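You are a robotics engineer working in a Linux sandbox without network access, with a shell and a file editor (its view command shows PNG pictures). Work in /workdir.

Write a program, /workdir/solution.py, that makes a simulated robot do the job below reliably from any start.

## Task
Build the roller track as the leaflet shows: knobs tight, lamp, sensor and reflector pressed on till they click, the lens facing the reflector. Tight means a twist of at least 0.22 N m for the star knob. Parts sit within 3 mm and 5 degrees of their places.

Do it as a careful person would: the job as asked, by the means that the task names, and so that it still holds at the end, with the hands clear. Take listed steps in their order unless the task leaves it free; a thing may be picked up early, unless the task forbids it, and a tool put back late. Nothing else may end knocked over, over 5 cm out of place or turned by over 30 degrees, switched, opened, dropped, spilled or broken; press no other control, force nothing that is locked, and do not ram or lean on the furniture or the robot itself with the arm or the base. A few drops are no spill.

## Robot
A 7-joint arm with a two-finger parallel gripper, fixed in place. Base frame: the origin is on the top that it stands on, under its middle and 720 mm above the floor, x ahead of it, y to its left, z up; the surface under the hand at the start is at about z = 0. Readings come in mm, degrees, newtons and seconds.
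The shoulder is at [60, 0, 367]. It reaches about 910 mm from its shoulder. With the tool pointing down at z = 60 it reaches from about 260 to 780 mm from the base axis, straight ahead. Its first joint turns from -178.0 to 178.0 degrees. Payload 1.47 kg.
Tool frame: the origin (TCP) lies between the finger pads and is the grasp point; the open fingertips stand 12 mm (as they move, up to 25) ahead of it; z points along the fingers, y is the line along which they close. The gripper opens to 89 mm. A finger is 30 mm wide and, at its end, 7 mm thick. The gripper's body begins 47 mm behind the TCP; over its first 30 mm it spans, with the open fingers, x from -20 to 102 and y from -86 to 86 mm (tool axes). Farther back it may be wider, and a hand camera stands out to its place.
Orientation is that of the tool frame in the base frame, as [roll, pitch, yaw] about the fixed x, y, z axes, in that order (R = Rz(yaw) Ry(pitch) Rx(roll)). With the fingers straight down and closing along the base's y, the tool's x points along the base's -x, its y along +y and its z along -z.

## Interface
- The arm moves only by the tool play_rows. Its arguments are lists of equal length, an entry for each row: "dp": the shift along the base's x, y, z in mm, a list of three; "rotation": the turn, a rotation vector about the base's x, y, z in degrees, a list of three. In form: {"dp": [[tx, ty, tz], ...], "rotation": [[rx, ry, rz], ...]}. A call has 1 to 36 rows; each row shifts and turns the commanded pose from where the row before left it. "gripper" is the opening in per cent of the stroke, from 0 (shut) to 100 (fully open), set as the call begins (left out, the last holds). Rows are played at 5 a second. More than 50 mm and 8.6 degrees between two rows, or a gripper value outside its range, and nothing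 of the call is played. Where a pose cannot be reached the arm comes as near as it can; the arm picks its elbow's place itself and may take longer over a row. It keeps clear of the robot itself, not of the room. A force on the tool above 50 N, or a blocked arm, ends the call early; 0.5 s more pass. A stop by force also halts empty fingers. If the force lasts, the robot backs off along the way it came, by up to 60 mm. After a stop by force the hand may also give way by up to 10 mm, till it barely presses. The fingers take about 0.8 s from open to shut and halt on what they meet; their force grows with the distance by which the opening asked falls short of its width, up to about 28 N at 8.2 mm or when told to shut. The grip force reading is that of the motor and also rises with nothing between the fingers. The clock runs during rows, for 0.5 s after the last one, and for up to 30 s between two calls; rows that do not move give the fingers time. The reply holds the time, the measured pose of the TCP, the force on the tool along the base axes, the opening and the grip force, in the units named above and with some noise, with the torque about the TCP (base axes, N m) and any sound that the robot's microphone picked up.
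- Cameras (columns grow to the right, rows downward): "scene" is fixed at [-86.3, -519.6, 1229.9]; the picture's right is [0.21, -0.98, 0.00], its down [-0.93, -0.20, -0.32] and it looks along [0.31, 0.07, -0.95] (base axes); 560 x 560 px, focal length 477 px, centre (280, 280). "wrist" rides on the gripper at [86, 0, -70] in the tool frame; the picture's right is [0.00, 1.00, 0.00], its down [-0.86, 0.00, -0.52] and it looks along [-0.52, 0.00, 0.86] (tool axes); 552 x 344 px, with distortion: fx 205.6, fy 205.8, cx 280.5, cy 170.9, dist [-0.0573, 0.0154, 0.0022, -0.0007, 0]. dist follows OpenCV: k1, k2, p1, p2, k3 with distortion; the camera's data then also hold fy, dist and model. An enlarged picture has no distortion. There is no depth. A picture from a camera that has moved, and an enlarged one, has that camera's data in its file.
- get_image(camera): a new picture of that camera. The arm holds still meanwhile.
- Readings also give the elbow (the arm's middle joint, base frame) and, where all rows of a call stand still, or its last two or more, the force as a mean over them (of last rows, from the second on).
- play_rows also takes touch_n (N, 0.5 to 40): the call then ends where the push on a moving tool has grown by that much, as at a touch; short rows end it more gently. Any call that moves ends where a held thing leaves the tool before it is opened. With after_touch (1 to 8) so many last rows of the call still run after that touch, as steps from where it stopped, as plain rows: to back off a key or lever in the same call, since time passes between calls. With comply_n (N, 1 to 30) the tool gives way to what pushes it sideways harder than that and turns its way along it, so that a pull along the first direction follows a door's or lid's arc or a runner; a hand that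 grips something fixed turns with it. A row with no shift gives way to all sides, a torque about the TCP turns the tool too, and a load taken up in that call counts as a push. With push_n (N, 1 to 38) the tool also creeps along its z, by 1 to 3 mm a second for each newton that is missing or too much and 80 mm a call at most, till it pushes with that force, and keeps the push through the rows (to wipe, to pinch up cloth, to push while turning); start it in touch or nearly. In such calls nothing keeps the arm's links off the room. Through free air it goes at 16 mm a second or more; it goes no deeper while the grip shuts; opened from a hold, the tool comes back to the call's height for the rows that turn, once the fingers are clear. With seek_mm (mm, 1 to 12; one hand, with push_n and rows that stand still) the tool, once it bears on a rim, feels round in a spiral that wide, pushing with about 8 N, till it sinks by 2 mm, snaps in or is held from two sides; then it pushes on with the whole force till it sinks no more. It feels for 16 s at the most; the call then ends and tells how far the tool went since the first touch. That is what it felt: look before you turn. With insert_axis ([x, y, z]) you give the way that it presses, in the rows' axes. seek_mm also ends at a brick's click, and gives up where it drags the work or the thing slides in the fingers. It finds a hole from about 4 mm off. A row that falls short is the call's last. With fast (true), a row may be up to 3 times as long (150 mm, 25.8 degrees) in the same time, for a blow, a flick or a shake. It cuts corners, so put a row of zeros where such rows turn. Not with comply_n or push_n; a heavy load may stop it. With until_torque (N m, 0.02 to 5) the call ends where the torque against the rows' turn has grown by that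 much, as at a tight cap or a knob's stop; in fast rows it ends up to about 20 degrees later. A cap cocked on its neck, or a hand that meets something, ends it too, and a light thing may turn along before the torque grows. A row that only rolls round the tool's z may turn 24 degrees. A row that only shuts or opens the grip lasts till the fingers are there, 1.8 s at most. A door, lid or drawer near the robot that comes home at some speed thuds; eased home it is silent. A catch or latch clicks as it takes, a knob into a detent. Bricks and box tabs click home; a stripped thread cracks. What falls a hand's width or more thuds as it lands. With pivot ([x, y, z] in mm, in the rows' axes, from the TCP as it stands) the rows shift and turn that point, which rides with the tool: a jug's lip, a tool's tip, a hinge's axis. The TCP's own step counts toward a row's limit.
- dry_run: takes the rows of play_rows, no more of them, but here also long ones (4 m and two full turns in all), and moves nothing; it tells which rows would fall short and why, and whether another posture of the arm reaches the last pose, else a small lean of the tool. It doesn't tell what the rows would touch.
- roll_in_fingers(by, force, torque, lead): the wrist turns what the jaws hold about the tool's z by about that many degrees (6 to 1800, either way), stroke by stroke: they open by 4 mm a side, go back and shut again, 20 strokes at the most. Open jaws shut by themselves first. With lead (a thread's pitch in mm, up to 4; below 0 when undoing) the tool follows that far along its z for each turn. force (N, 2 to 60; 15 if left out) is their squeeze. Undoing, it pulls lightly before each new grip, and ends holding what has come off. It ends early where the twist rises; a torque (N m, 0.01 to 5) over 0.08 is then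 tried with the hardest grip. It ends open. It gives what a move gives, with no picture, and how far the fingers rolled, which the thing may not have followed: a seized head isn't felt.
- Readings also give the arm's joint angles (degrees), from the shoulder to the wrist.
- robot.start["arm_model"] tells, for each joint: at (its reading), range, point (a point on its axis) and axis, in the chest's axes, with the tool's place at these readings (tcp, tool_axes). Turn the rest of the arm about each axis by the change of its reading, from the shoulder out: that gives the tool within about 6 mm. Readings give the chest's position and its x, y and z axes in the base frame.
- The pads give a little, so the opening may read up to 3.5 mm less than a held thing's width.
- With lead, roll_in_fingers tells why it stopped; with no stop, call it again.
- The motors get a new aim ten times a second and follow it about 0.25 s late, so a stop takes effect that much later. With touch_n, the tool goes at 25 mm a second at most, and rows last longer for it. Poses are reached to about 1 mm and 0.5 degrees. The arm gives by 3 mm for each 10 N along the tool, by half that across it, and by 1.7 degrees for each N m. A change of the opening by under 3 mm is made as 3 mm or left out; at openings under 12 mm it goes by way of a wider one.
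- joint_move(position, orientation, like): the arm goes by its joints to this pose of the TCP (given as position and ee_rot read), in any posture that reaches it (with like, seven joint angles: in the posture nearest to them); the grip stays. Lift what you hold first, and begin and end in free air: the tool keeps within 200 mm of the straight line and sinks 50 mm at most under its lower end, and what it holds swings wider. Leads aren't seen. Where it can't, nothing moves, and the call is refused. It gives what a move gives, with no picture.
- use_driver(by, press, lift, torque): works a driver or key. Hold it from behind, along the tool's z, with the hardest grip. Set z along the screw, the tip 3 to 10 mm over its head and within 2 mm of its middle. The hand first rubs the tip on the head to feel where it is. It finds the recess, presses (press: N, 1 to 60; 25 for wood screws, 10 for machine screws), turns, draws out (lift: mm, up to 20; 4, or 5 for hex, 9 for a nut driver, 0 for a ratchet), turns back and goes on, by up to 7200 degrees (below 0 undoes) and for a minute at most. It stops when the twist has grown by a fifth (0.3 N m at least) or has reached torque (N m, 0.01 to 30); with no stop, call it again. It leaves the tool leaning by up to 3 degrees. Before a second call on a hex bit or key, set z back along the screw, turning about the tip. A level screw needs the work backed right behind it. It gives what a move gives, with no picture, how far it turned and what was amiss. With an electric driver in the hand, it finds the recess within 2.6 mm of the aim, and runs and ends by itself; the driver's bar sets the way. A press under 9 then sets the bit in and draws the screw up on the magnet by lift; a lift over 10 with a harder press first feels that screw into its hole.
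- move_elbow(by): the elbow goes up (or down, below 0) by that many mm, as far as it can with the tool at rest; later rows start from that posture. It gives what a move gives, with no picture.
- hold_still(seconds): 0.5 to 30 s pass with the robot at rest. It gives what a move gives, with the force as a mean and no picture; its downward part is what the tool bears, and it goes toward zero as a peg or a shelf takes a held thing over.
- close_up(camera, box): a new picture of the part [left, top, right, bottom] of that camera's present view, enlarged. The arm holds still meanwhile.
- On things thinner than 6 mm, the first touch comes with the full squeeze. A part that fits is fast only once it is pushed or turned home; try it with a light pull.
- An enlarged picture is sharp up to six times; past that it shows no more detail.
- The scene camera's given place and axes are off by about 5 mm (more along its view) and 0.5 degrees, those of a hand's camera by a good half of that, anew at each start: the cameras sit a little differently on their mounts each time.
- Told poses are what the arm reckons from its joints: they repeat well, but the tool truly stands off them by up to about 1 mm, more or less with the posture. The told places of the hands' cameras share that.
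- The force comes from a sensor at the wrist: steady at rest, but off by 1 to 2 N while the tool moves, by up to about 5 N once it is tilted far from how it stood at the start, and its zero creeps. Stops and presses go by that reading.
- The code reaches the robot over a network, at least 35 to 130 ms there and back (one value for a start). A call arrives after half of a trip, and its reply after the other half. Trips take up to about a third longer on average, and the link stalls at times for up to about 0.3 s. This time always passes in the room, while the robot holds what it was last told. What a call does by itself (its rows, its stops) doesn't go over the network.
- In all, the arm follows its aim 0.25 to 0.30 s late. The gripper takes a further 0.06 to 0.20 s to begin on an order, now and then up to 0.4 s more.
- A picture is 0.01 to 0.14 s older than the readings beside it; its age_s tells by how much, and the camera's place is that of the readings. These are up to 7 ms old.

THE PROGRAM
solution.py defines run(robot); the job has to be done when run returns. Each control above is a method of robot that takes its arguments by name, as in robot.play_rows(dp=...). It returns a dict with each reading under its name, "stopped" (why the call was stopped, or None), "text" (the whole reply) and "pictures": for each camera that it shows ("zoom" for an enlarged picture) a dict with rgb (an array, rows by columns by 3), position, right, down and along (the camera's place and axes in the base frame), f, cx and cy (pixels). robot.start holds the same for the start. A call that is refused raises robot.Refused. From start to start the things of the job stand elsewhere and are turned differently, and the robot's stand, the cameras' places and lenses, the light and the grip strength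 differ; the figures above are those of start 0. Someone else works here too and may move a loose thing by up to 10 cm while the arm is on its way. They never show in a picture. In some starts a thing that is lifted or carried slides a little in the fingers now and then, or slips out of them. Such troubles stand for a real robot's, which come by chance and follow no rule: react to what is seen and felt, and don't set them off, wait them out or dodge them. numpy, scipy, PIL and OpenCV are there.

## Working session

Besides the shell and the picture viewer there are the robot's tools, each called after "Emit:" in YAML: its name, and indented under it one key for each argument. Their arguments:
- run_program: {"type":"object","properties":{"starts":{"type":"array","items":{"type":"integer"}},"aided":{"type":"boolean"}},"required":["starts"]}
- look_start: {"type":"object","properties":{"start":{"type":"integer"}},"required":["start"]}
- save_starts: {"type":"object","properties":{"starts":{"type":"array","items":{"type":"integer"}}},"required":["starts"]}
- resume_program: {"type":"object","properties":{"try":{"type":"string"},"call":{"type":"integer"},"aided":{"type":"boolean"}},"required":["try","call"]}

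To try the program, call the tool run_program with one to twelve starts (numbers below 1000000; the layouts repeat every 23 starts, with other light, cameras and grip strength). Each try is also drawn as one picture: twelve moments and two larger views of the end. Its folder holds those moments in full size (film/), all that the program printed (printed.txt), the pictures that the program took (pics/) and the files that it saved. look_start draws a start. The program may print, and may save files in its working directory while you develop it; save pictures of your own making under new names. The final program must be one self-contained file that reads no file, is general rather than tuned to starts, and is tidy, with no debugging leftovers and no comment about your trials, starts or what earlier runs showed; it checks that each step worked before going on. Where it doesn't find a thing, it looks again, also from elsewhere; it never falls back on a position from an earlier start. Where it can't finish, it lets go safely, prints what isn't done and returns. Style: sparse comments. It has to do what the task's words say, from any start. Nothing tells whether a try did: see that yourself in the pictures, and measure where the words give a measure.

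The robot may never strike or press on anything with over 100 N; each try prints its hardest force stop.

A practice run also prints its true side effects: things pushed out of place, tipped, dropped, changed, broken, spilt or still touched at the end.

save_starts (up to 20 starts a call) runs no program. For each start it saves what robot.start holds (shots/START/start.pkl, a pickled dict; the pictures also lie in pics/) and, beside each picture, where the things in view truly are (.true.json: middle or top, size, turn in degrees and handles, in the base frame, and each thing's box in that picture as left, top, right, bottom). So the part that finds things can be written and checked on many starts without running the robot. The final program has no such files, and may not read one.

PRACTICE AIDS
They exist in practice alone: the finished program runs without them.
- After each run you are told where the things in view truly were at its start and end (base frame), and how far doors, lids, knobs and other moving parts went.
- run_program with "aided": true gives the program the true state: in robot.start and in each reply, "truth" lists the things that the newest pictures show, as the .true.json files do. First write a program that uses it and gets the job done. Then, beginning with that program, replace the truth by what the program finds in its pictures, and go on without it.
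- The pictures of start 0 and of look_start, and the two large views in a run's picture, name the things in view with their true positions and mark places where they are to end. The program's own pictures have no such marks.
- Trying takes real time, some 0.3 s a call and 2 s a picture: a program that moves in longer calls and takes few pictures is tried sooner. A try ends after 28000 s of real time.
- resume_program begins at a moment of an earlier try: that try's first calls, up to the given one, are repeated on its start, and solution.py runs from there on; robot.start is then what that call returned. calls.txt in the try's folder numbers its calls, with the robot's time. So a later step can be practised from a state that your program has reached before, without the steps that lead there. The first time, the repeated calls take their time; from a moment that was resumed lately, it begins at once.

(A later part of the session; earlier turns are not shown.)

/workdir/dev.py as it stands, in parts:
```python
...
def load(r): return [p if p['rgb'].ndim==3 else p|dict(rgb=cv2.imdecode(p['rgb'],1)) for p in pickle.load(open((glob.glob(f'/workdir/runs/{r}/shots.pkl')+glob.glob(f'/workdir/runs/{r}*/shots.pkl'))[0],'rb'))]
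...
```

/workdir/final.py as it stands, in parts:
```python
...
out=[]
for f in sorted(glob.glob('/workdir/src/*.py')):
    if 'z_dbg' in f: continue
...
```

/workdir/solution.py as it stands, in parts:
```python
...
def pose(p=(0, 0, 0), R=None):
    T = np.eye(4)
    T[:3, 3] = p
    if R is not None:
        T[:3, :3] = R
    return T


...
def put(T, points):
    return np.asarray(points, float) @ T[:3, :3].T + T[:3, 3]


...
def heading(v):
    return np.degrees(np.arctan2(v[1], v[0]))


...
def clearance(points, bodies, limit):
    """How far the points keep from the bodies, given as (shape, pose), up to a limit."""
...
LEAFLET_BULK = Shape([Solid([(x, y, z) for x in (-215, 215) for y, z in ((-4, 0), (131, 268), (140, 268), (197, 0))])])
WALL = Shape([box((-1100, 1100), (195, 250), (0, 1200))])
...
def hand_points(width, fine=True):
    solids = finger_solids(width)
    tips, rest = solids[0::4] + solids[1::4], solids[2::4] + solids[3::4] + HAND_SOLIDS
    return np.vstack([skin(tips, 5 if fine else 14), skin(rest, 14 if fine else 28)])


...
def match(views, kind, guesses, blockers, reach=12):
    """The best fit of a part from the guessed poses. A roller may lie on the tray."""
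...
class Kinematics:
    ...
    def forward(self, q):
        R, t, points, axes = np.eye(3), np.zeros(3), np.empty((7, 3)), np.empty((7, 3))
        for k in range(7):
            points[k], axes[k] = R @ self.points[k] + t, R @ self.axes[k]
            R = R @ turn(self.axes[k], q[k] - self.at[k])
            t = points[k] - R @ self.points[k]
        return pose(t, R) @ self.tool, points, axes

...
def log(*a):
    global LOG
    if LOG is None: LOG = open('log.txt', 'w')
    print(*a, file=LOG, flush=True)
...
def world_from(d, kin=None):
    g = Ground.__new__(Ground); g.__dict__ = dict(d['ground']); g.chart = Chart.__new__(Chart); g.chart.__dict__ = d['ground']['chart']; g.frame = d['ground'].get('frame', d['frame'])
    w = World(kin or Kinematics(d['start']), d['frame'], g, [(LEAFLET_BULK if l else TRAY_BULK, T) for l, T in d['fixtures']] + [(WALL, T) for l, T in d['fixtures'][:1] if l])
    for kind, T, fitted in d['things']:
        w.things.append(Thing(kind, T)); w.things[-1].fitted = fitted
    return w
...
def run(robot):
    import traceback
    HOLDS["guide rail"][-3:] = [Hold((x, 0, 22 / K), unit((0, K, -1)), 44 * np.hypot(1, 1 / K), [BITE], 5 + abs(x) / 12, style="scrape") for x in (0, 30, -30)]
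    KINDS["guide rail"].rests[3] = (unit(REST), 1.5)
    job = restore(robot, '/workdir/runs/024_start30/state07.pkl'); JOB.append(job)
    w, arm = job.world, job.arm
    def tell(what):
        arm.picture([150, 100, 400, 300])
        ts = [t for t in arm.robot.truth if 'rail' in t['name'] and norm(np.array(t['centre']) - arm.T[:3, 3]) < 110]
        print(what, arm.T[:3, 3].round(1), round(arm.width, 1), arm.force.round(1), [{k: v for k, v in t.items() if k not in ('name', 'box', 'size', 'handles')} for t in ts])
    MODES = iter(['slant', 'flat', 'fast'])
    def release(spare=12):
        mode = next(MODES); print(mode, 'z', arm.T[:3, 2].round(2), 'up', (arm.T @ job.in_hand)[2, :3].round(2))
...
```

Emit:
resume_program:
  try: "024_start30"
  call: 345
  aided: true

```text
start 30: the program ran to its end; ended at 924 s after 151 calls; force stops 0; side effects: prism mould leaflet was pushed out of place; picture: runs/034_start30/film.png
truly, at the start (base frame, mm): steel roller middle [245.0, 95.0, 21.0], turned -90.0 degrees; steel roller middle [245.0, 33.0, 21.0], turned -90.0 degrees; steel roller middle [245.0, -29.0, 21.0], turned -90.0 degrees; steel roller middle [401.0, 95.0, 21.0], turned -90.0 degrees; steel roller middle [401.0, 33.0, 21.0], turned -90.0 degrees; brake roller middle [401.0, -29.0, 21.0], turned -90.0 degrees; guide rail middle [440.0, -229.0, 11.0], turned -84.0 degrees; guide rail middle [449.0, -622.0, 11.0], turned -88.0 degrees; end stop middle [283.0, -388.0, 23.0], turned 52.0 degrees; star knob middle [90.0, -289.0, 18.0], turned 7.0 degrees; star knob middle [139.0, -720.0, 18.0], turned 147.0 degrees; star knob middle [215.0, -607.0, 18.0], turned 34.0 degrees; star knob middle [130.0, -445.0, 18.0], turned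 37.0 degrees; light sensor middle [121.0, -774.0, 25.0], turned 66.0 degrees; reflector middle [135.0, -579.0, 27.0], turned -62.0 degrees; signal lamp middle [594.0, -513.0, 26.0], turned 135.0 degrees
truly, at the end (base frame, mm): steel roller middle [283.0, -367.0, 44.0], turned -90.0 degrees; steel roller middle [283.0, -263.0, 44.0], turned -90.0 degrees; steel roller middle [283.0, -211.0, 44.0], turned -90.0 degrees; steel roller middle [284.0, -159.0, 44.0], turned -90.0 degrees; steel roller middle [284.0, -317.0, 44.0], turned -90.0 degrees; brake roller middle [284.0, -419.0, 44.0], turned -90.0 degrees; guide rail middle [542.0, 223.0, 3.0], turned 30.0 degrees; guide rail middle [363.0, -291.0, 63.0], turned -90.0 degrees; end stop middle [44.0, -410.0, 23.0], turned -15.0 degrees; star knob middle [90.0, -289.0, 18.0], turned 7.0 degrees; star knob middle [139.0, -720.0, 18.0], turned 147.0 degrees; star knob middle [215.0, -607.0, 18.0], turned 34.0 degrees; star knob middle [130.0, -445.0, 18.0], turned 37.0 degrees; light sensor middle [121.0, -774.0, 25.0], turned 66.0 degrees; reflector middle [135.0, -579.0, 27.0], turned -62.0 degrees; signal lamp middle [594.0, -513.0, 26.0], turned 135.0 degrees
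tre': [582.0, 204.0, 3.0], 'yaw': 75.0, 'tilt': 156, 'foot_top_z': [-16.0, 22.0]}]
back 4 [531.4 218.7  44.8] 50.6 [ 1.6 -1.2  0.3] [{'centre': [582.0, 204.0, 3.0], 'yaw': 75.0, 'tilt': 156, 'foot_top_z': [-16.0, 22.0]}]
back 6 [526.2 219.8  48. ] 50.6 [ 1.5 -1.5  0.5] [{'centre': [582.0, 204.0, 3.0], 'yaw': 75.0, 'tilt': 156, 'foot_top_z': [-16.0, 22.0]}]
back 8 [519.3 221.1  51.9] 50.6 [ 1.4 -1.4  0.2] [{'centre': [582.0, 204.0, 3.0], 'yaw': 75.0, 'tilt': 156, 'foot_top_z': [-16.0, 22.0]}]
back 10 [510.5 223.7  56. ] 50.6 [ 1.6 -1.4  0.6] [{'centre': [582.0, 204.0, 3.0], 'yaw': 75.0, 'tilt': 156, 'foot_top_z': [-16.0, 22.0]}]
0 [582. 203.   3.] [ 0.   -0.38 -0.93]
picked [587.5 197.7 102.8] 45.1 [ 0.8 -0.2 -2. ] [{'centre': [581.0, 204.0, 76.0], 'yaw': 75.0, 'tilt': 156, 'foot_top_z': [57.0, 95.0]}]
flat z [ 0.12 -0.89 -0.45] up [ 0.    0.81 -0.59]
touched [510.7 206.8  41.9] 45.1 [ 0.6 -1.5 -1.3] [{'centre': [515.0, 182.0, 28.0], 'yaw': 0.0, 'tilt': 129, 'foot_top_z': [4.0, 52.0]}]
opened [511.2 207.   42.9] 49.9 [ 0.9 -1.7  0.5] [{'centre': [515.0, 163.0, 3.0], 'yaw': 1.0, 'tilt': 156, 'foot_top_z': [-16.0, 22.0]}]
back 4 [510.9 210.1  42.5] 49.6 [ 1.4 -3.2  2.8] [{'centre': [515.0, 163.0, 3.0], 'yaw': 1.0, 'tilt': 156, 'foot_top_z': [-16.0, 22.0]}]
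back 4 [509.8 213.4  42.6] 49.6 [ 1.6 -3.7  3.9] [{'centre': [515.0, 163.0, 3.0], 'yaw': 1.0, 'tilt': 156, 'foot_top_z': [-16.0, 22.0]}]
back 6 [508.7 219.7  42.7] 49.6 [ 0.  -3.3  4.1] [{'centre': [515.0, 163.0, 3.0], 'yaw': 1.0, 'tilt': 156, 'foot_top_z': [-16.0, 22.0]}]
back 8 [507.3 228.8  42.6] 49.6 [-0.7 -3.5  4. ] [{'centre': [515.0, 163.0, 3.0], 'yaw': 1.0, 'tilt': 156, 'foot_top_z': [-16.0, 22.0]}]
back 10 [506.  238.4  42.4] 49.6 [ 0.6 -3.2  3.2] [{'centre': [515.0, 163.0, 3.0], 'yaw': 1.0, 'tilt': 156, 'foot_top_z': [-16.0, 22.0]}]
1 [515. 162.   1.] [-0.   -0.38 -0.93]
picked [513.9 155.2 101.7] 44.8 [ 0.9 -0.5 -1.7] [{'centre': [514.0, 163.0, 75.0], 'yaw': 1.0, 'tilt': 156, 'foot_top_z': [56.0, 94.0]}]
fast z [ 0.45 -0.77 -0.45] up [-0.    0.81 -0.59]
touched [518.7 262.4  41.5] 44.8 [ 0.7 -2.1 -2. ] [{'centre': [531.0, 242.0, 28.0], 'yaw': 30.0, 'tilt': 128, 'foot_top_z': [4.0, 52.0]}]
opened [519.7 262.   42.4] 49.6 [ 1.4 -2.3  0.5] [{'centre': [542.0, 223.0, 3.0], 'yaw': 30.0, 'tilt': 156, 'foot_top_z': [-16.0, 22.0]}]
fast [496.5 300.5  43.2] 49.9 [ 1.2 -2.6  1.3] [{'centre': [542.0, 223.0, 3.0], 'yaw': 30.0, 'tilt': 156, 'foot_top_z': [-16.0, 22.0]}]
2 [543. 223.   2.] [-0.01 -0.38 -0.92]
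```

View /workdir/runs/034_start30/film.png

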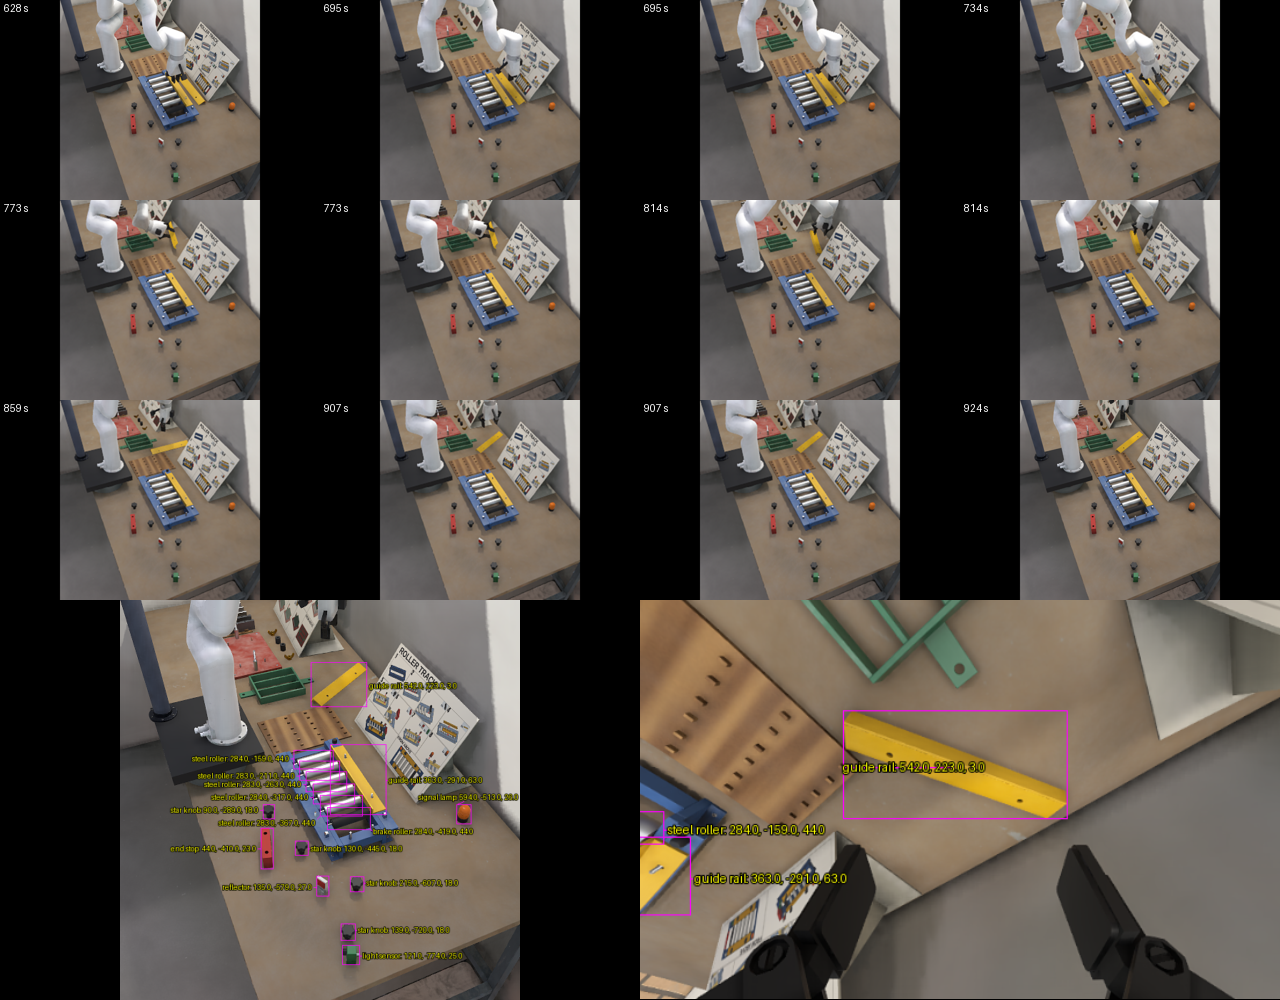

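```bash
cd /workdir && cp tmp/final_v1.py solution.py; cat > t57.py <<'E'
import glob,pickle
exec('\n\n'.join(open(f).read() for f in sorted(glob.glob('src/*.py'))))
d=pickle.load(open('runs/024_start30/state07.pkl','rb')); w=world_from(d)
for b,T in w.fixtures: print(b is LEAFLET_BULK, b is WALL, T[:3,3].round(), round(heading(T[:3,0])))
import re
for l in open('runs/034_start30/log.txt'):
    m=re.match(r'    \. (\S+) .* p\[(.*?)\] r\[(.*?)\].* w([\d.]+)/.* q\[(.*?)\]',l)
    if not m: continue
    p,r,q=[np.array(m[k].split(),float) for k in (2,3,5)]
    T=pose(p,Rotation.from_euler('xyz',r,degrees=True).as_matrix())
    P=w.kin.forward(q)[1]
    leaf=[b for b in w.fixtures if b[0] is LEAFLET_BULK]
    a=clearance(put(T,hand_points(round(float(m[4])),False)),leaf,200); b=clearance(np.linspace(P[3],P[5],8),leaf,200); c=clearance(P[5:7],leaf,200)
    if a<40 or b<90 or c<90: print(m[1],p,q,'hand',round(a),'forearm',round(b),'wrist',round(c))
E
python3 t57.py | tail -n 40
```

```text
False False [0. 0. 0.] 0
True False [ 501. -202.    0.] -90
False False [322.  34.   0.] 0
False True [ 501. -202.    0.] -90
649.6 [ 473.6 -284.2  142.2] [-48.  23.  14. 121.  -9.  37.   7.] hand 22 forearm 200 wrist 151
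650.6 [ 473.3 -284.2  142.2] [-48.  23.  14. 121.  -9.  37.   7.] hand 22 forearm 200 wrist 151
699.5 [ 455.4 -267.3   45.2] [-22.  34. -11. 125.  17.  22. 131.] hand 33 forearm 200 wrist 127
700.9 [ 456.9 -268.6   44.6] [-22.  34. -11. 125.  17.  21. 130.] hand 31 forearm 200 wrist 127
702.6 [ 469.9 -289.8   44.6] [-23.  37. -11. 120.  17.  24. 129.] hand 19 forearm 200 wrist 112
711.5 [ 490.8 -304.1  201.2] [-41.  20.   6. 114.  -3.  46.   2.] hand 34 forearm 200 wrist 163
712.5 [ 490.8 -304.1  201.2] [-41.  20.   6. 114.  -3.  47.   2.] hand 34 forearm 200 wrist 164
716.6 [ 473.7 -265.1  141.7] [ -52.   22.   20.  123.  -13.   36. -103.] hand 31 forearm 200 wrist 150
717.6 [ 473.6 -265.   141.5] [ -52.   22.   20.  123.  -12.   36. -103.] hand 31 forearm 200 wrist 150
741.4 [ 453.5 -292.5   74.4] [-40.  28.   4. 130.  31.  13.  21.] hand 31 forearm 200 wrist 168
743.8 [ 464.8 -292.4   31.1] [-42.  37.   7. 126.  33.   8.  18.] hand 2 forearm 200 wrist 140
745.4 [ 464.6 -292.3   28.5] [-42.  37.   7. 126.  33.   8.  18.] hand 1 forearm 200 wrist 140
747.1 [ 464.3 -292.3   28.9] [-42.  37.   7. 126.  33.   7.  18.] hand 4 forearm 200 wrist 140
```

```bash
cd /workdir && cp tmp/final_v1.py solution.py && md5sum solution.py && wc solution.py && python3 lint.py solution.py && ls
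```

```text
79c5b04fe37a2cb0b6850cd566555914  solution.py
  2215  13956 111307 solution.py
unused def run
undefined set()
base.py
build.py
chk.py
dev.py
exp1.py
exp2.py
exp3.py
exp4.py
exp5.py
exp6.py
exp7.py
final.py
fs.py
k.py
lg.py
lint.py
ls.py
m1.py
m2.py
m3.py
mont.py
pics
q.sh
runs
sh.py
shots
sim.py
solution.py
src
src_bak1
src_bak2
src_bak3
src_bak4
src_bak5
src_bak6
src_bak7
src_bak8
start0
sub.py
t1.py
t10.py
t11.py
t12.py
t13.py
t14.py
t15.py
t16.py
t17.py
t18.py
t19.py
t2.py
t20.py
t21.py
t22.py
t23.py
t24.py
t25.py
t26.py
t27.py
t28.py
t29.py
t3.py
t30.py
t31.py
t32.py
t33.py
t34.py
t35.py
t36.py
t37.py
t38.py
t39.py
t4.py
t40.py
t41.py
t42.py
t43.py
t44.py
t45.py
t46.py
t47.py
t48.py
t49.py
t5.py
t50.py
t51.py
t52.py
t53.py
t54.py
t55.py
t56.py
t57.py
t6.py
t7.py
t8.py
t9.py
tmp
top.py
tri.py
truth.py
```

Emit:
run_program:
  starts: [84,85,86,87,88,89,90,91]

```text
start 84: the program ran to its end; ended at 1517 s after 716 calls; force stops 1, the hardest at 50 N; side effects: none; picture: runs/035_start84/film.png
truly, at the start (base frame, mm): steel roller middle [245.0, 95.0, 21.0], turned -90.0 degrees; steel roller middle [545.0, 209.0, 15.0], turned 67.0 degrees; steel roller middle [245.0, -29.0, 21.0], turned -90.0 degrees; steel roller middle [270.0, -216.0, 15.0], turned -19.0 degrees; steel roller middle [401.0, 33.0, 21.0], turned -90.0 degrees; brake roller middle [206.0, -86.0, 15.0], turned 102.0 degrees; guide rail middle [438.0, -222.0, 11.0], turned -90.0 degrees; guide rail middle [456.0, -576.0, 11.0], turned -89.0 degrees; end stop middle [84.0, -265.0, 23.0], turned 84.0 degrees; star knob middle [321.0, -531.0, 18.0], turned -174.0 degrees; star knob middle [533.0, -527.0, 18.0], turned 77.0 degrees; star knob middle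 [334.0, -613.0, 18.0], turned -96.0 degrees; star knob middle [55.0, -551.0, 18.0], turned -90.0 degrees; light sensor middle [323.0, -744.0, 25.0], turned -118.0 degrees; reflector middle [101.0, -608.0, 27.0], turned 75.0 degrees; signal lamp middle [149.0, -728.0, 26.0], turned 54.0 degrees
truly, at the end (base frame, mm): steel roller middle [284.0, -369.0, 44.0], turned -90.0 degrees; steel roller middle [284.0, -265.0, 44.0], turned 90.0 degrees; steel roller middle [284.0, -316.0, 44.0], turned -90.0 degrees; steel roller middle [284.0, -161.0, 44.0], turned 90.0 degrees; steel roller middle [283.0, -213.0, 44.0], turned -90.0 degrees; brake roller middle [284.0, -421.0, 44.0], turned 90.0 degrees; guide rail middle [204.0, -291.0, 63.0], turned 90.0 degrees; guide rail middle [364.0, -291.0, 63.0], turned -90.0 degrees; end stop middle [283.0, -490.0, 75.0], turned 90.0 degrees; star knob middle [369.0, -200.0, 73.0], turned -11.0 degrees; star knob middle [369.0, -380.0, 73.0], turned 100.0 degrees; star knob middle [197.0, -200.0, 73.0], turned -82.0 degrees; star knob middle [197.0, -380.0, 73.0], turned -96.0 degrees; light sensor middle [198.0, -458.0, 77.0], turned -90.0 degrees; reflector middle [369.0, -458.0, 79.0], turned -90.0 degrees; signal lamp middle [369.0, -120.0, 78.0], turned 144.0 degrees
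Looking again, because the arm finds no way.
Looking again, because stopped in row 26: the force on the tool passed its limit at 50 N (the readings are from after the stop); the commanded pose is now the measured one.
Looking again, because a part is caught.
Looking again, because the fingers missed the guide rail.

start 85: the program ran to its end; ended at 1566 s after 784 calls; force stops 0; side effects: none; picture: runs/035_start85/film.png
truly, at the start (base frame, mm): steel roller middle [245.0, 395.0, 21.0], turned -90.0 degrees; steel roller middle [245.0, 333.0, 21.0], turned -90.0 degrees; steel roller middle [248.0, 218.0, 15.0], turned -94.0 degrees; steel roller middle [505.0, 440.0, 15.0], turned 81.0 degrees; steel roller middle [311.0, 87.0, 15.0], turned 168.0 degrees; brake roller middle [401.0, 271.0, 21.0], turned -90.0 degrees; guide rail middle [437.0, 58.0, 11.0], turned -86.0 degrees; guide rail middle [540.0, -281.0, 11.0], turned -155.0 degrees; end stop middle [326.0, -475.0, 23.0], turned 98.0 degrees; star knob middle [361.0, -398.0, 18.0], turned 165.0 degrees; star knob middle [422.0, -138.0, 18.0], turned -146.0 degrees; star knob middle [291.0, -276.0, 18.0], turned -51.0 degrees; star knob middle [501.0, -150.0, 18.0], turned 165.0 degrees; light sensor middle [270.0, -391.0, 25.0], turned 87.0 degrees; reflector middle [212.0, -321.0, 27.0], turned -94.0 degrees; signal lamp middle [355.0, -332.0, 26.0], turned -99.0 degrees
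truly, at the end (base frame, mm): steel roller middle [284.0, -15.0, 44.0], turned -90.0 degrees; steel roller middle [283.0, 35.0, 44.0], turned -90.0 degrees; steel roller middle [283.0, -67.0, 44.0], turned 90.0 degrees; steel roller middle [284.0, 87.0, 44.0], turned 90.0 degrees; steel roller middle [284.0, 141.0, 44.0], turned 90.0 degrees; brake roller middle [283.0, -120.0, 44.0], turned -90.0 degrees; guide rail middle [363.0, 10.0, 63.0], turned -90.0 degrees; guide rail middle [203.0, 10.0, 63.0], turned 90.0 degrees; end stop middle [284.0, -190.0, 75.0], turned 90.0 degrees; star knob middle [369.0, -80.0, 73.0], turned 8.0 degrees; star knob middle [369.0, 100.0, 73.0], turned -3.0 degrees; star knob middle [197.0, 100.0, 73.0], turned 12.0 degrees; star knob middle [197.0, -80.0, 73.0], turned 49.0 degrees; light sensor middle [198.0, -158.0, 77.0], turned -90.0 degrees; reflector middle [369.0, -158.0, 79.0], turned -90.0 degrees; signal lamp middle [369.0, 180.0, 78.0], turned -24.0 degrees
Looking again, because the fingers missed the star knob.
Looking again, because the arm finds no way.

start 86: the program ran to its end; ended at 1525 s after 732 calls; force stops 0; side effects: none; picture: runs/035_start86/film.png
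truly, at the start (base frame, mm): steel roller middle [245.0, 95.0, 21.0], turned -90.0 degrees; steel roller middle [245.0, 33.0, 21.0], turned -90.0 degrees; steel roller middle [245.0, -29.0, 21.0], turned -90.0 degrees; steel roller middle [497.0, 155.0, 15.0], turned -91.0 degrees; steel roller middle [401.0, 33.0, 21.0], turned -90.0 degrees; brake roller middle [401.0, -29.0, 21.0], turned -90.0 degrees; guide rail middle [422.0, -295.0, 11.0], turned -88.0 degrees; guide rail middle [536.0, -675.0, 11.0], turned -64.0 degrees; end stop middle [284.0, -281.0, 23.0], turned 87.0 degrees; star knob middle [225.0, -662.0, 18.0], turned -52.0 degrees; star knob middle [132.0, -380.0, 18.0], turned 77.0 degrees; star knob middle [329.0, -536.0, 18.0], turned 53.0 degrees; star knob middle [89.0, -482.0, 18.0], turned -172.0 degrees; light sensor middle [379.0, -674.0, 25.0], turned -37.0 degrees; reflector middle [167.0, -698.0, 27.0], turned -8.0 degrees; signal lamp middle [272.0, -796.0, 26.0], turned 49.0 degrees
truly, at the end (base frame, mm): steel roller middle [284.0, -367.0, 44.0], turned -90.0 degrees; steel roller middle [284.0, -263.0, 44.0], turned -90.0 degrees; steel roller middle [283.0, -211.0, 44.0], turned -90.0 degrees; steel roller middle [283.0, -159.0, 44.0], turned -90.0 degrees; steel roller middle [284.0, -315.0, 44.0], turned -90.0 degrees; brake roller middle [283.0, -420.0, 44.0], turned -90.0 degrees; guide rail middle [363.0, -291.0, 63.0], turned -90.0 degrees; guide rail middle [203.0, -290.0, 63.0], turned 90.0 degrees; end stop middle [283.0, -490.0, 75.0], turned -90.0 degrees; star knob middle [197.0, -380.0, 73.0], turned -33.0 degrees; star knob middle [369.0, -200.0, 73.0], turned -63.0 degrees; star knob middle [369.0, -380.0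, 73.0], turned 159.0 degrees; star knob middle [197.0, -200.0, 73.0], turned -137.0 degrees; light sensor middle [198.0, -458.0, 77.0], turned -90.0 degrees; reflector middle [369.0, -458.0, 79.0], turned -90.0 degrees; signal lamp middle [369.0, -120.0, 78.0], turned 119.0 degrees
Looking again, because the fingers missed the star knob.
Looking again, because the signal lamp won't go on.

start 87: the program ran to its end; ended at 1461 s after 685 calls; force stops 0; side effects: none; picture: runs/035_start87/film.png
truly, at the start (base frame, mm): steel roller middle [245.0, 95.0, 21.0], turned -90.0 degrees; steel roller middle [245.0, 33.0, 21.0], turned -90.0 degrees; steel roller middle [265.0, -220.0, 15.0], turned -158.0 degrees; steel roller middle [526.0, 198.0, 15.0], turned 72.0 degrees; steel roller middle [401.0, 33.0, 21.0], turned -90.0 degrees; brake roller middle [337.0, -77.0, 18.0], turned 72.0 degrees; guide rail middle [455.0, -251.0, 11.0], turned -91.0 degrees; guide rail middle [456.0, -569.0, 11.0], turned -89.0 degrees; end stop middle [222.0, -673.0, 23.0], turned 93.0 degrees; star knob middle [586.0, -567.0, 18.0], turned 178.0 degrees; star knob middle [117.0, -545.0, 18.0], turned 59.0 degrees; star knob middle [379.0, -559.0, 18.0], turned -117.0 degrees; star knob middle [273.0, -358.0, 18.0], turned 15.0 degrees; light sensor middle [52.0, -518.0, 25.0], turned 174.0 degrees; reflector middle [168.0, -776.0, 27.0], turned 48.0 degrees; signal lamp middle [64.0, -403.0, 26.0], turned 133.0 degrees
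truly, at the end (base frame, mm): steel roller middle [284.0, -369.0, 44.0], turned -90.0 degrees; steel roller middle [284.0, -315.0, 44.0], turned -90.0 degrees; steel roller middle [283.0, -160.0, 44.0], turned 90.0 degrees; steel roller middle [284.0, -265.0, 44.0], turned 90.0 degrees; steel roller middle [284.0, -213.0, 44.0], turned -90.0 degrees; brake roller middle [285.0, -420.0, 44.0], turned -90.0 degrees; guide rail middle [204.0, -291.0, 63.0], turned 90.0 degrees; guide rail middle [364.0, -291.0, 63.0], turned -90.0 degrees; end stop middle [284.0, -491.0, 75.0], turned 90.0 degrees; star knob middle [197.0, -380.0, 73.0], turned -91.0 degrees; star knob middle [369.0, -200.0, 73.0], turned 178.0 degrees; star knob middle [369.0, -380.0, 73.0], turned -138.0 degrees; star knob middle [197.0, -200.0, 73.0], turned 103.0 degrees; light sensor middle [198.0, -458.0, 77.0], turned -90.0 degrees; reflector middle [369.0, -458.0, 79.0], turned -90.0 degrees; signal lamp middle [369.0, -120.0, 78.0], turned -166.0 degrees
Looking again, because the fingers met something.

start 88: the program ran to its end; ended at 1650 s after 805 calls; force stops 0; side effects: none; picture: runs/035_start88/film.png
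truly, at the start (base frame, mm): steel roller middle [245.0, 595.0, 21.0], turned -90.0 degrees; steel roller middle [245.0, 533.0, 21.0], turned -90.0 degrees; steel roller middle [245.0, 471.0, 21.0], turned -90.0 degrees; steel roller middle [401.0, 595.0, 21.0], turned -90.0 degrees; steel roller middle [401.0, 533.0, 21.0], turned -90.0 degrees; brake roller middle [401.0, 471.0, 21.0], turned -90.0 degrees; guide rail middle [429.0, 283.0, 11.0], turned -89.0 degrees; guide rail middle [448.0, -229.0, 11.0], turned -10.0 degrees; end stop middle [428.0, -77.0, 23.0], turned -139.0 degrees; star knob middle [274.0, 238.0, 18.0], turned 143.0 degrees; star knob middle [511.0, -6.0, 18.0], turned -124.0 degrees; star knob middle [285.0, -85.0, 18.0], turned 6.0 degrees; star knob middle [532.0, -72.0, 18.0], turned 159.0 degrees; reflector middle [262.0, -238.0, 27.0], turned 105.0 degrees; signal lamp middle [279.0, 151.0, 26.0], turned 9.0 degrees
truly, at the end (base frame, mm): steel roller middle [284.0, 237.0, 44.0], turned -90.0 degrees; steel roller middle [283.0, 340.0, 44.0], turned -90.0 degrees; steel roller middle [283.0, 133.0, 44.0], turned 90.0 degrees; steel roller middle [283.0, 184.0, 44.0], turned -90.0 degrees; steel roller middle [283.0, 288.0, 44.0], turned -90.0 degrees; brake roller middle [283.0, 81.0, 44.0], turned -90.0 degrees; guide rail middle [202.0, 209.0, 63.0], turned 90.0 degrees; guide rail middle [362.0, 210.0, 63.0], turned -90.0 degrees; end stop middle [282.0, 10.0, 75.0], turned -90.0 degrees; star knob middle [369.0, 120.0, 73.0], turned 117.0 degrees; star knob middle [197.0, 300.0, 73.0], turned -74.0 degrees; star knob middle [369.0, 300.0, 73.0], turned 130.0 degrees; star knob middle [197.0, 120.0, 73.0], turned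 104.0 degrees; light sensor middle [198.0, 42.0, 77.0], turned -90.0 degrees; reflector middle [369.0, 42.0, 79.0], turned -90.0 degrees; signal lamp middle [369.0, 380.0, 78.0], turned 10.0 degrees

start 89: the program ran to its end; ended at 1438 s after 737 calls; force stops 0; side effects: none; picture: runs/035_start89/film.png
truly, at the start (base frame, mm): steel roller middle [245.0, 195.0, 21.0], turned -90.0 degrees; steel roller middle [114.0, -190.0, 15.0], turned 56.0 degrees; steel roller middle [245.0, 71.0, 21.0], turned -90.0 degrees; steel roller middle [513.0, 229.0, 15.0], turned -115.0 degrees; steel roller middle [298.0, -83.0, 15.0], turned -28.0 degrees; brake roller middle [401.0, 71.0, 21.0], turned -90.0 degrees; guide rail middle [446.0, -138.0, 11.0], turned 93.0 degrees; guide rail middle [498.0, -493.0, 11.0], turned -117.0 degrees; end stop middle [328.0, -513.0, 23.0], turned -87.0 degrees; star knob middle [224.0, -555.0, 18.0], turned 168.0 degrees; star knob middle [360.0, -681.0, 18.0], turned 173.0 degrees; star knob middle [296.0, -273.0, 18.0], turned 173.0 degrees; star knob middle [316.0, -337.0, 18.0], turned -149.0 degrees; light sensor middle [115.0, -420.0, 25.0], turned 45.0 degrees; reflector middle [56.0, -278.0, 27.0], turned 8.0 degrees; signal lamp middle [170.0, -591.0, 26.0], turned -89.0 degrees
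truly, at the end (base frame, mm): steel roller middle [284.0, -269.0, 44.0], turned -90.0 degrees; steel roller middle [283.0, -164.0, 44.0], turned 90.0 degrees; steel roller middle [284.0, -215.0, 44.0], turned -90.0 degrees; steel roller middle [283.0, -112.0, 44.0], turned -90.0 degrees; steel roller middle [283.0, -60.0, 44.0], turned 90.0 degrees; brake roller middle [284.0, -320.0, 44.0], turned -90.0 degrees; guide rail middle [364.0, -190.0, 63.0], turned -90.0 degrees; guide rail middle [204.0, -190.0, 63.0], turned 90.0 degrees; end stop middle [283.0, -391.0, 75.0], turned -90.0 degrees; star knob middle [369.0, -280.0, 73.0], turned 177.0 degrees; star knob middle [197.0, -280.0, 73.0], turned -94.0 degrees; star knob middle [197.0, -100.0, 73.0], turned -118.0 degrees; star knob middle [369.0, -100.0, 73.0], turned 75.0 degrees; light sensor middle [198.0, -358.0, 77.0], turned -90.0 degrees; reflector middle [369.0, -358.0, 79.0], turned -90.0 degrees; signal lamp middle [369.0, -20.0, 78.0], turned -14.0 degrees

start 90: the program ran to its end; ended at 1345 s after 648 calls; force stops 0; side effects: none; picture: runs/035_start90/film.png
truly, at the start (base frame, mm): steel roller middle [245.0, 95.0, 21.0], turned -90.0 degrees; steel roller middle [245.0, 33.0, 21.0], turned -90.0 degrees; steel roller middle [245.0, -29.0, 21.0], turned -90.0 degrees; steel roller middle [399.0, 184.0, 15.0], turned 93.0 degrees; steel roller middle [401.0, 33.0, 21.0], turned -90.0 degrees; brake roller middle [401.0, -29.0, 21.0], turned -90.0 degrees; guide rail middle [426.0, -259.0, 11.0], turned -80.0 degrees; guide rail middle [459.0, -653.0, 11.0], turned 93.0 degrees; end stop middle [253.0, -642.0, 23.0], turned -51.0 degrees; star knob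 middle [16.0, -440.0, 18.0], turned -95.0 degrees; star knob middle [392.0, -578.0, 18.0], turned 2.0 degrees; star knob middle [296.0, -451.0, 18.0], turned -157.0 degrees; star knob middle [99.0, -660.0, 18.0], turned -87.0 degrees; light sensor middle [288.0, -346.0, 25.0], turned -86.0 degrees; reflector middle [518.0, -522.0, 27.0], turned -99.0 degrees; signal lamp middle [347.0, -748.0, 26.0], turned -176.0 degrees
truly, at the end (base frame, mm): steel roller middle [283.0, -369.0, 44.0], turned -90.0 degrees; steel roller middle [283.0, -317.0, 44.0], turned -90.0 degrees; steel roller middle [283.0, -263.0, 44.0], turned -90.0 degrees; steel roller middle [283.0, -213.0, 44.0], turned 90.0 degrees; steel roller middle [282.0, -161.0, 44.0], turned -90.0 degrees; brake roller middle [283.0, -419.0, 44.0], turned -90.0 degrees; guide rail middle [204.0, -290.0, 63.0], turned 90.0 degrees; guide rail middle [363.0, -291.0, 63.0], turned -90.0 degrees; end stop middle [283.0, -491.0, 75.0], turned -90.0 degrees; star knob middle [369.0, -200.0, 73.0], turned 178.0 degrees; star knob middle [369.0, -380.0, 73.0], turned -19.0 degrees; star knob middle [197.0, -200.0, 73.0], turned -18.0 degrees; star knob middle [197.0, -380.0, 73.0], turned -31.0 degrees; light sensor middle [198.0, -458.0, 77.0], turned -90.0 degrees; reflector middle [369.0, -458.0, 79.0], turned -90.0 degrees; signal lamp middle [369.0, -120.0, 78.0], turned -146.0 degrees

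start 91: the program ran to its end; ended at 1417 s after 735 calls; force stops 0; side effects: none; picture: runs/035_start91/film.png
truly, at the start (base frame, mm): steel roller middle [245.0, 695.0, 21.0], turned -90.0 degrees; steel roller middle [245.0, 633.0, 21.0], turned -90.0 degrees; steel roller middle [245.0, 571.0, 21.0], turned -90.0 degrees; steel roller middle [401.0, 695.0, 21.0], turned -90.0 degrees; steel roller middle [401.0, 633.0, 21.0], turned -90.0 degrees; brake roller middle [440.0, 380.0, 15.0], turned 5.0 degrees; guide rail middle [269.0, 277.0, 11.0], turned -84.0 degrees; guide rail middle [444.0, -52.0, 11.0], turned -93.0 degrees; end stop middle [341.0, 22.0, 23.0], turned 32.0 degrees; star knob middle [248.0, -110.0, 18.0], turned 69.0 degrees; star knob middle [189.0, -97.0, 18.0], turned 70.0 degrees; star knob middle [562.0, 113.0, 18.0], turned 26.0 degrees; star knob middle [457.0, 164.0, 18.0], turned -2.0 degrees; light sensor middle [75.0, 266.0, 25.0], turned 171.0 degrees; reflector middle [545.0, 34.0, 27.0], turned -93.0 degrees; signal lamp middle [358.0, -81.0, 26.0], turned -110.0 degrees
truly, at the end (base frame, mm): steel roller middle [284.0, 285.0, 44.0], turned -90.0 degrees; steel roller middle [283.0, 387.0, 44.0], turned -90.0 degrees; steel roller middle [284.0, 439.0, 44.0], turned -90.0 degrees; steel roller middle [283.0, 233.0, 44.0], turned -90.0 degrees; steel roller middle [283.0, 336.0, 44.0], turned -90.0 degrees; brake roller middle [283.0, 179.0, 44.0], turned -90.0 degrees; guide rail middle [204.0, 311.0, 63.0], turned 90.0 degrees; guide rail middle [364.0, 311.0, 63.0], turned -90.0 degrees; end stop middle [284.0, 111.0, 75.0], turned -90.0 degrees; star knob middle [197.0, 400.0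, 73.0], turned -76.0 degrees; star knob middle [197.0, 220.0, 73.0], turned -110.0 degrees; star knob middle [369.0, 220.0, 73.0], turned 10.0 degrees; star knob middle [369.0, 400.0, 73.0], turned 25.0 degrees; light sensor middle [198.0, 142.0, 77.0], turned -90.0 degrees; reflector middle [369.0, 142.0, 79.0], turned -90.0 degrees; signal lamp middle [369.0, 480.0, 78.0], turned -19.0 degrees
```

View /workdir/runs/035_start84/film.png

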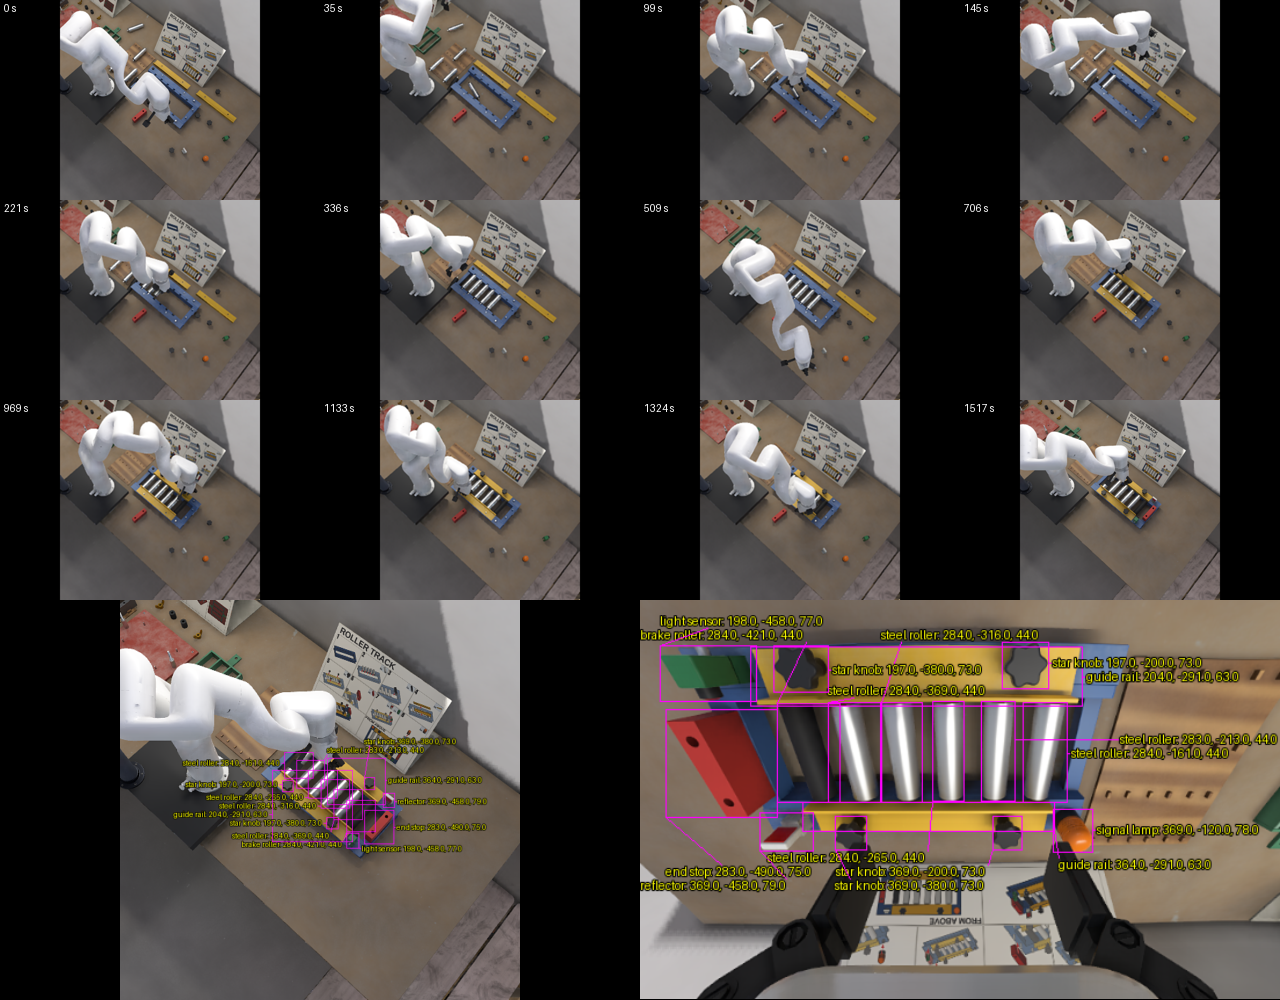

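```bash
cd /workdir && ls runs/035_start84 && wc -l runs/035_start84/calls.txt && head -20 runs/035_start84/calls.txt | cut -c1-220 && cat runs/035_start84/printed.txt | cut -c1-300
```

```text
calls.txt
film
film.png
pics
printed.txt
solution.py
716 runs/035_start84/calls.txt
1 1.6 s play_rows
2 4.7 s joint_move
3 5.8 s hold_still
4 5.8 s close_up
5 5.9 s close_up
6 8.1 s joint_move
7 9.2 s hold_still
8 9.2 s close_up
9 9.3 s close_up
10 10.8 s joint_move
11 11.9 s hold_still
12 12.0 s close_up
13 12.1 s close_up
14 13.4 s joint_move
15 14.5 s hold_still
16 14.6 s close_up
17 14.7 s close_up
18 16.8 s joint_move
19 17.9 s hold_still
20 17.9 s close_up
Looking again, because the arm finds no way.
Looking again, because stopped in row 26: the force on the tool passed its limit at 50 N (the readings are from after the stop); the commanded pose is now the measured one.
Looking again, because a part is caught.
Looking again, because the fingers missed the guide rail.
```

```bash
cd /workdir && awk '$2>330 && $2<720' runs/035_start84/calls.txt | awk '{printf "%s:%s:%s ", $1,$2,substr($4,1,5)} END {print ""}' | fold -w 200; ls runs/035_start84/pics | wc -l; ls runs/035_start84/pics | head; ls runs/035_start84/film
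```

```text
158:336.4:play_ 159:337.4:hold_ 160:337.5:close 161:341.7:play_ 162:342.8:hold_ 163:342.9:close 164:347.0:play_ 165:347.9:move_ 166:349.0:hold_ 167:349.0:close 168:368.3:play_ 169:369.2:move_ 170:370.
4:hold_ 171:370.4:close 172:376.0:play_ 173:378.0:play_ 174:380.5:play_ 175:381.7:play_ 176:385.9:play_ 177:386.9:hold_ 178:387.0:close 179:403.6:play_ 180:404.9:move_ 181:406.0:hold_ 182:406.1:close 
183:408.0:play_ 184:409.2:play_ 185:411.0:play_ 186:426.0:play_ 187:432.0:play_ 188:433.1:hold_ 189:433.2:close 190:433.3:close 191:437.2:play_ 192:438.3:play_ 193:439.5:play_ 194:454.5:play_ 195:457.
9:joint 196:458.8:play_ 197:459.8:hold_ 198:459.9:close 199:470.7:play_ 200:471.4:play_ 201:472.2:play_ 202:473.2:play_ 203:475.0:play_ 204:477.8:play_ 205:480.9:play_ 206:483.0:joint 207:485.0:play_ 
208:486.0:hold_ 209:486.1:close 210:486.2:close 211:491.4:play_ 212:492.5:hold_ 213:492.6:close 214:492.6:close 215:498.0:play_ 216:499.0:move_ 217:500.1:hold_ 218:500.2:close 219:504.2:play_ 220:505.
4:hold_ 221:505.4:close 222:509.5:play_ 223:510.6:move_ 224:511.6:hold_ 225:511.7:close 226:522.5:play_ 227:523.5:hold_ 228:523.6:close 229:526.6:play_ 230:528.6:play_ 231:531.1:play_ 232:532.4:play_ 
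233:536.0:play_ 234:537.1:hold_ 235:537.2:close 236:541.3:play_ 237:542.3:move_ 238:543.4:hold_ 239:543.5:close 240:544.4:play_ 241:548.1:play_ 242:549.5:play_ 243:551.4:play_ 244:552.4:hold_ 245:552.
5:close 246:557.0:play_ 247:558.1:hold_ 248:558.2:close 249:559.3:play_ 250:561.3:play_ 251:563.8:play_ 252:565.0:play_ 253:566.2:play_ 254:569.0:play_ 255:571.4:play_ 256:572.5:hold_ 257:572.5:close 
258:572.6:close 259:577.7:play_ 260:578.7:hold_ 261:578.8:close 262:578.9:close 263:592.9:play_ 264:594.0:hold_ 265:594.0:close 266:598.1:play_ 267:599.1:hold_ 268:599.2:close 269:603.2:play_ 270:604.
3:hold_ 271:604.4:close 272:615.0:play_ 273:616.0:hold_ 274:616.1:close 275:617.3:play_ 276:619.2:play_ 277:621.8:play_ 278:623.0:play_ 279:626.8:play_ 280:628.0:hold_ 281:628.1:close 282:631.1:play_ 
283:632.2:hold_ 284:632.3:close 285:633.2:play_ 286:636.4:play_ 287:637.7:play_ 288:639.5:play_ 289:640.5:hold_ 290:640.6:close 291:647.3:play_ 292:648.4:hold_ 293:648.5:close 294:649.7:play_ 295:651.
6:play_ 296:654.2:play_ 297:655.4:play_ 298:659.0:play_ 299:660.1:hold_ 300:660.2:close 301:666.3:play_ 302:667.4:hold_ 303:667.4:close 304:668.4:play_ 305:671.8:play_ 306:672.8:play_ 307:674.6:play_ 
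308:675.7:hold_ 309:675.8:close 310:684.9:play_ 311:685.9:hold_ 312:686.0:close 313:689.3:play_ 314:691.3:play_ 315:693.8:play_ 316:695.0:play_ 317:698.7:play_ 318:699.8:hold_ 319:699.8:close 320:706.
0:play_ 321:706.9:move_ 322:708.0:hold_ 323:708.1:close 324:709.0:play_ 325:711.3:play_ 326:713.5:play_ 
236
000_scene.json
000_scene.png
000_wrist.json
000_wrist.png
005_zoom.json
005_zoom.png
006_zoom.json
006_zoom.png
009_zoom.json
009_zoom.png
00_0s.png
01_35s.png
02_99s.png
03_145s.png
04_221s.png
05_336s.png
06_509s.png
07_706s.png
08_969s.png
09_1133s.png
10_1324s.png
11_1517s.png
```

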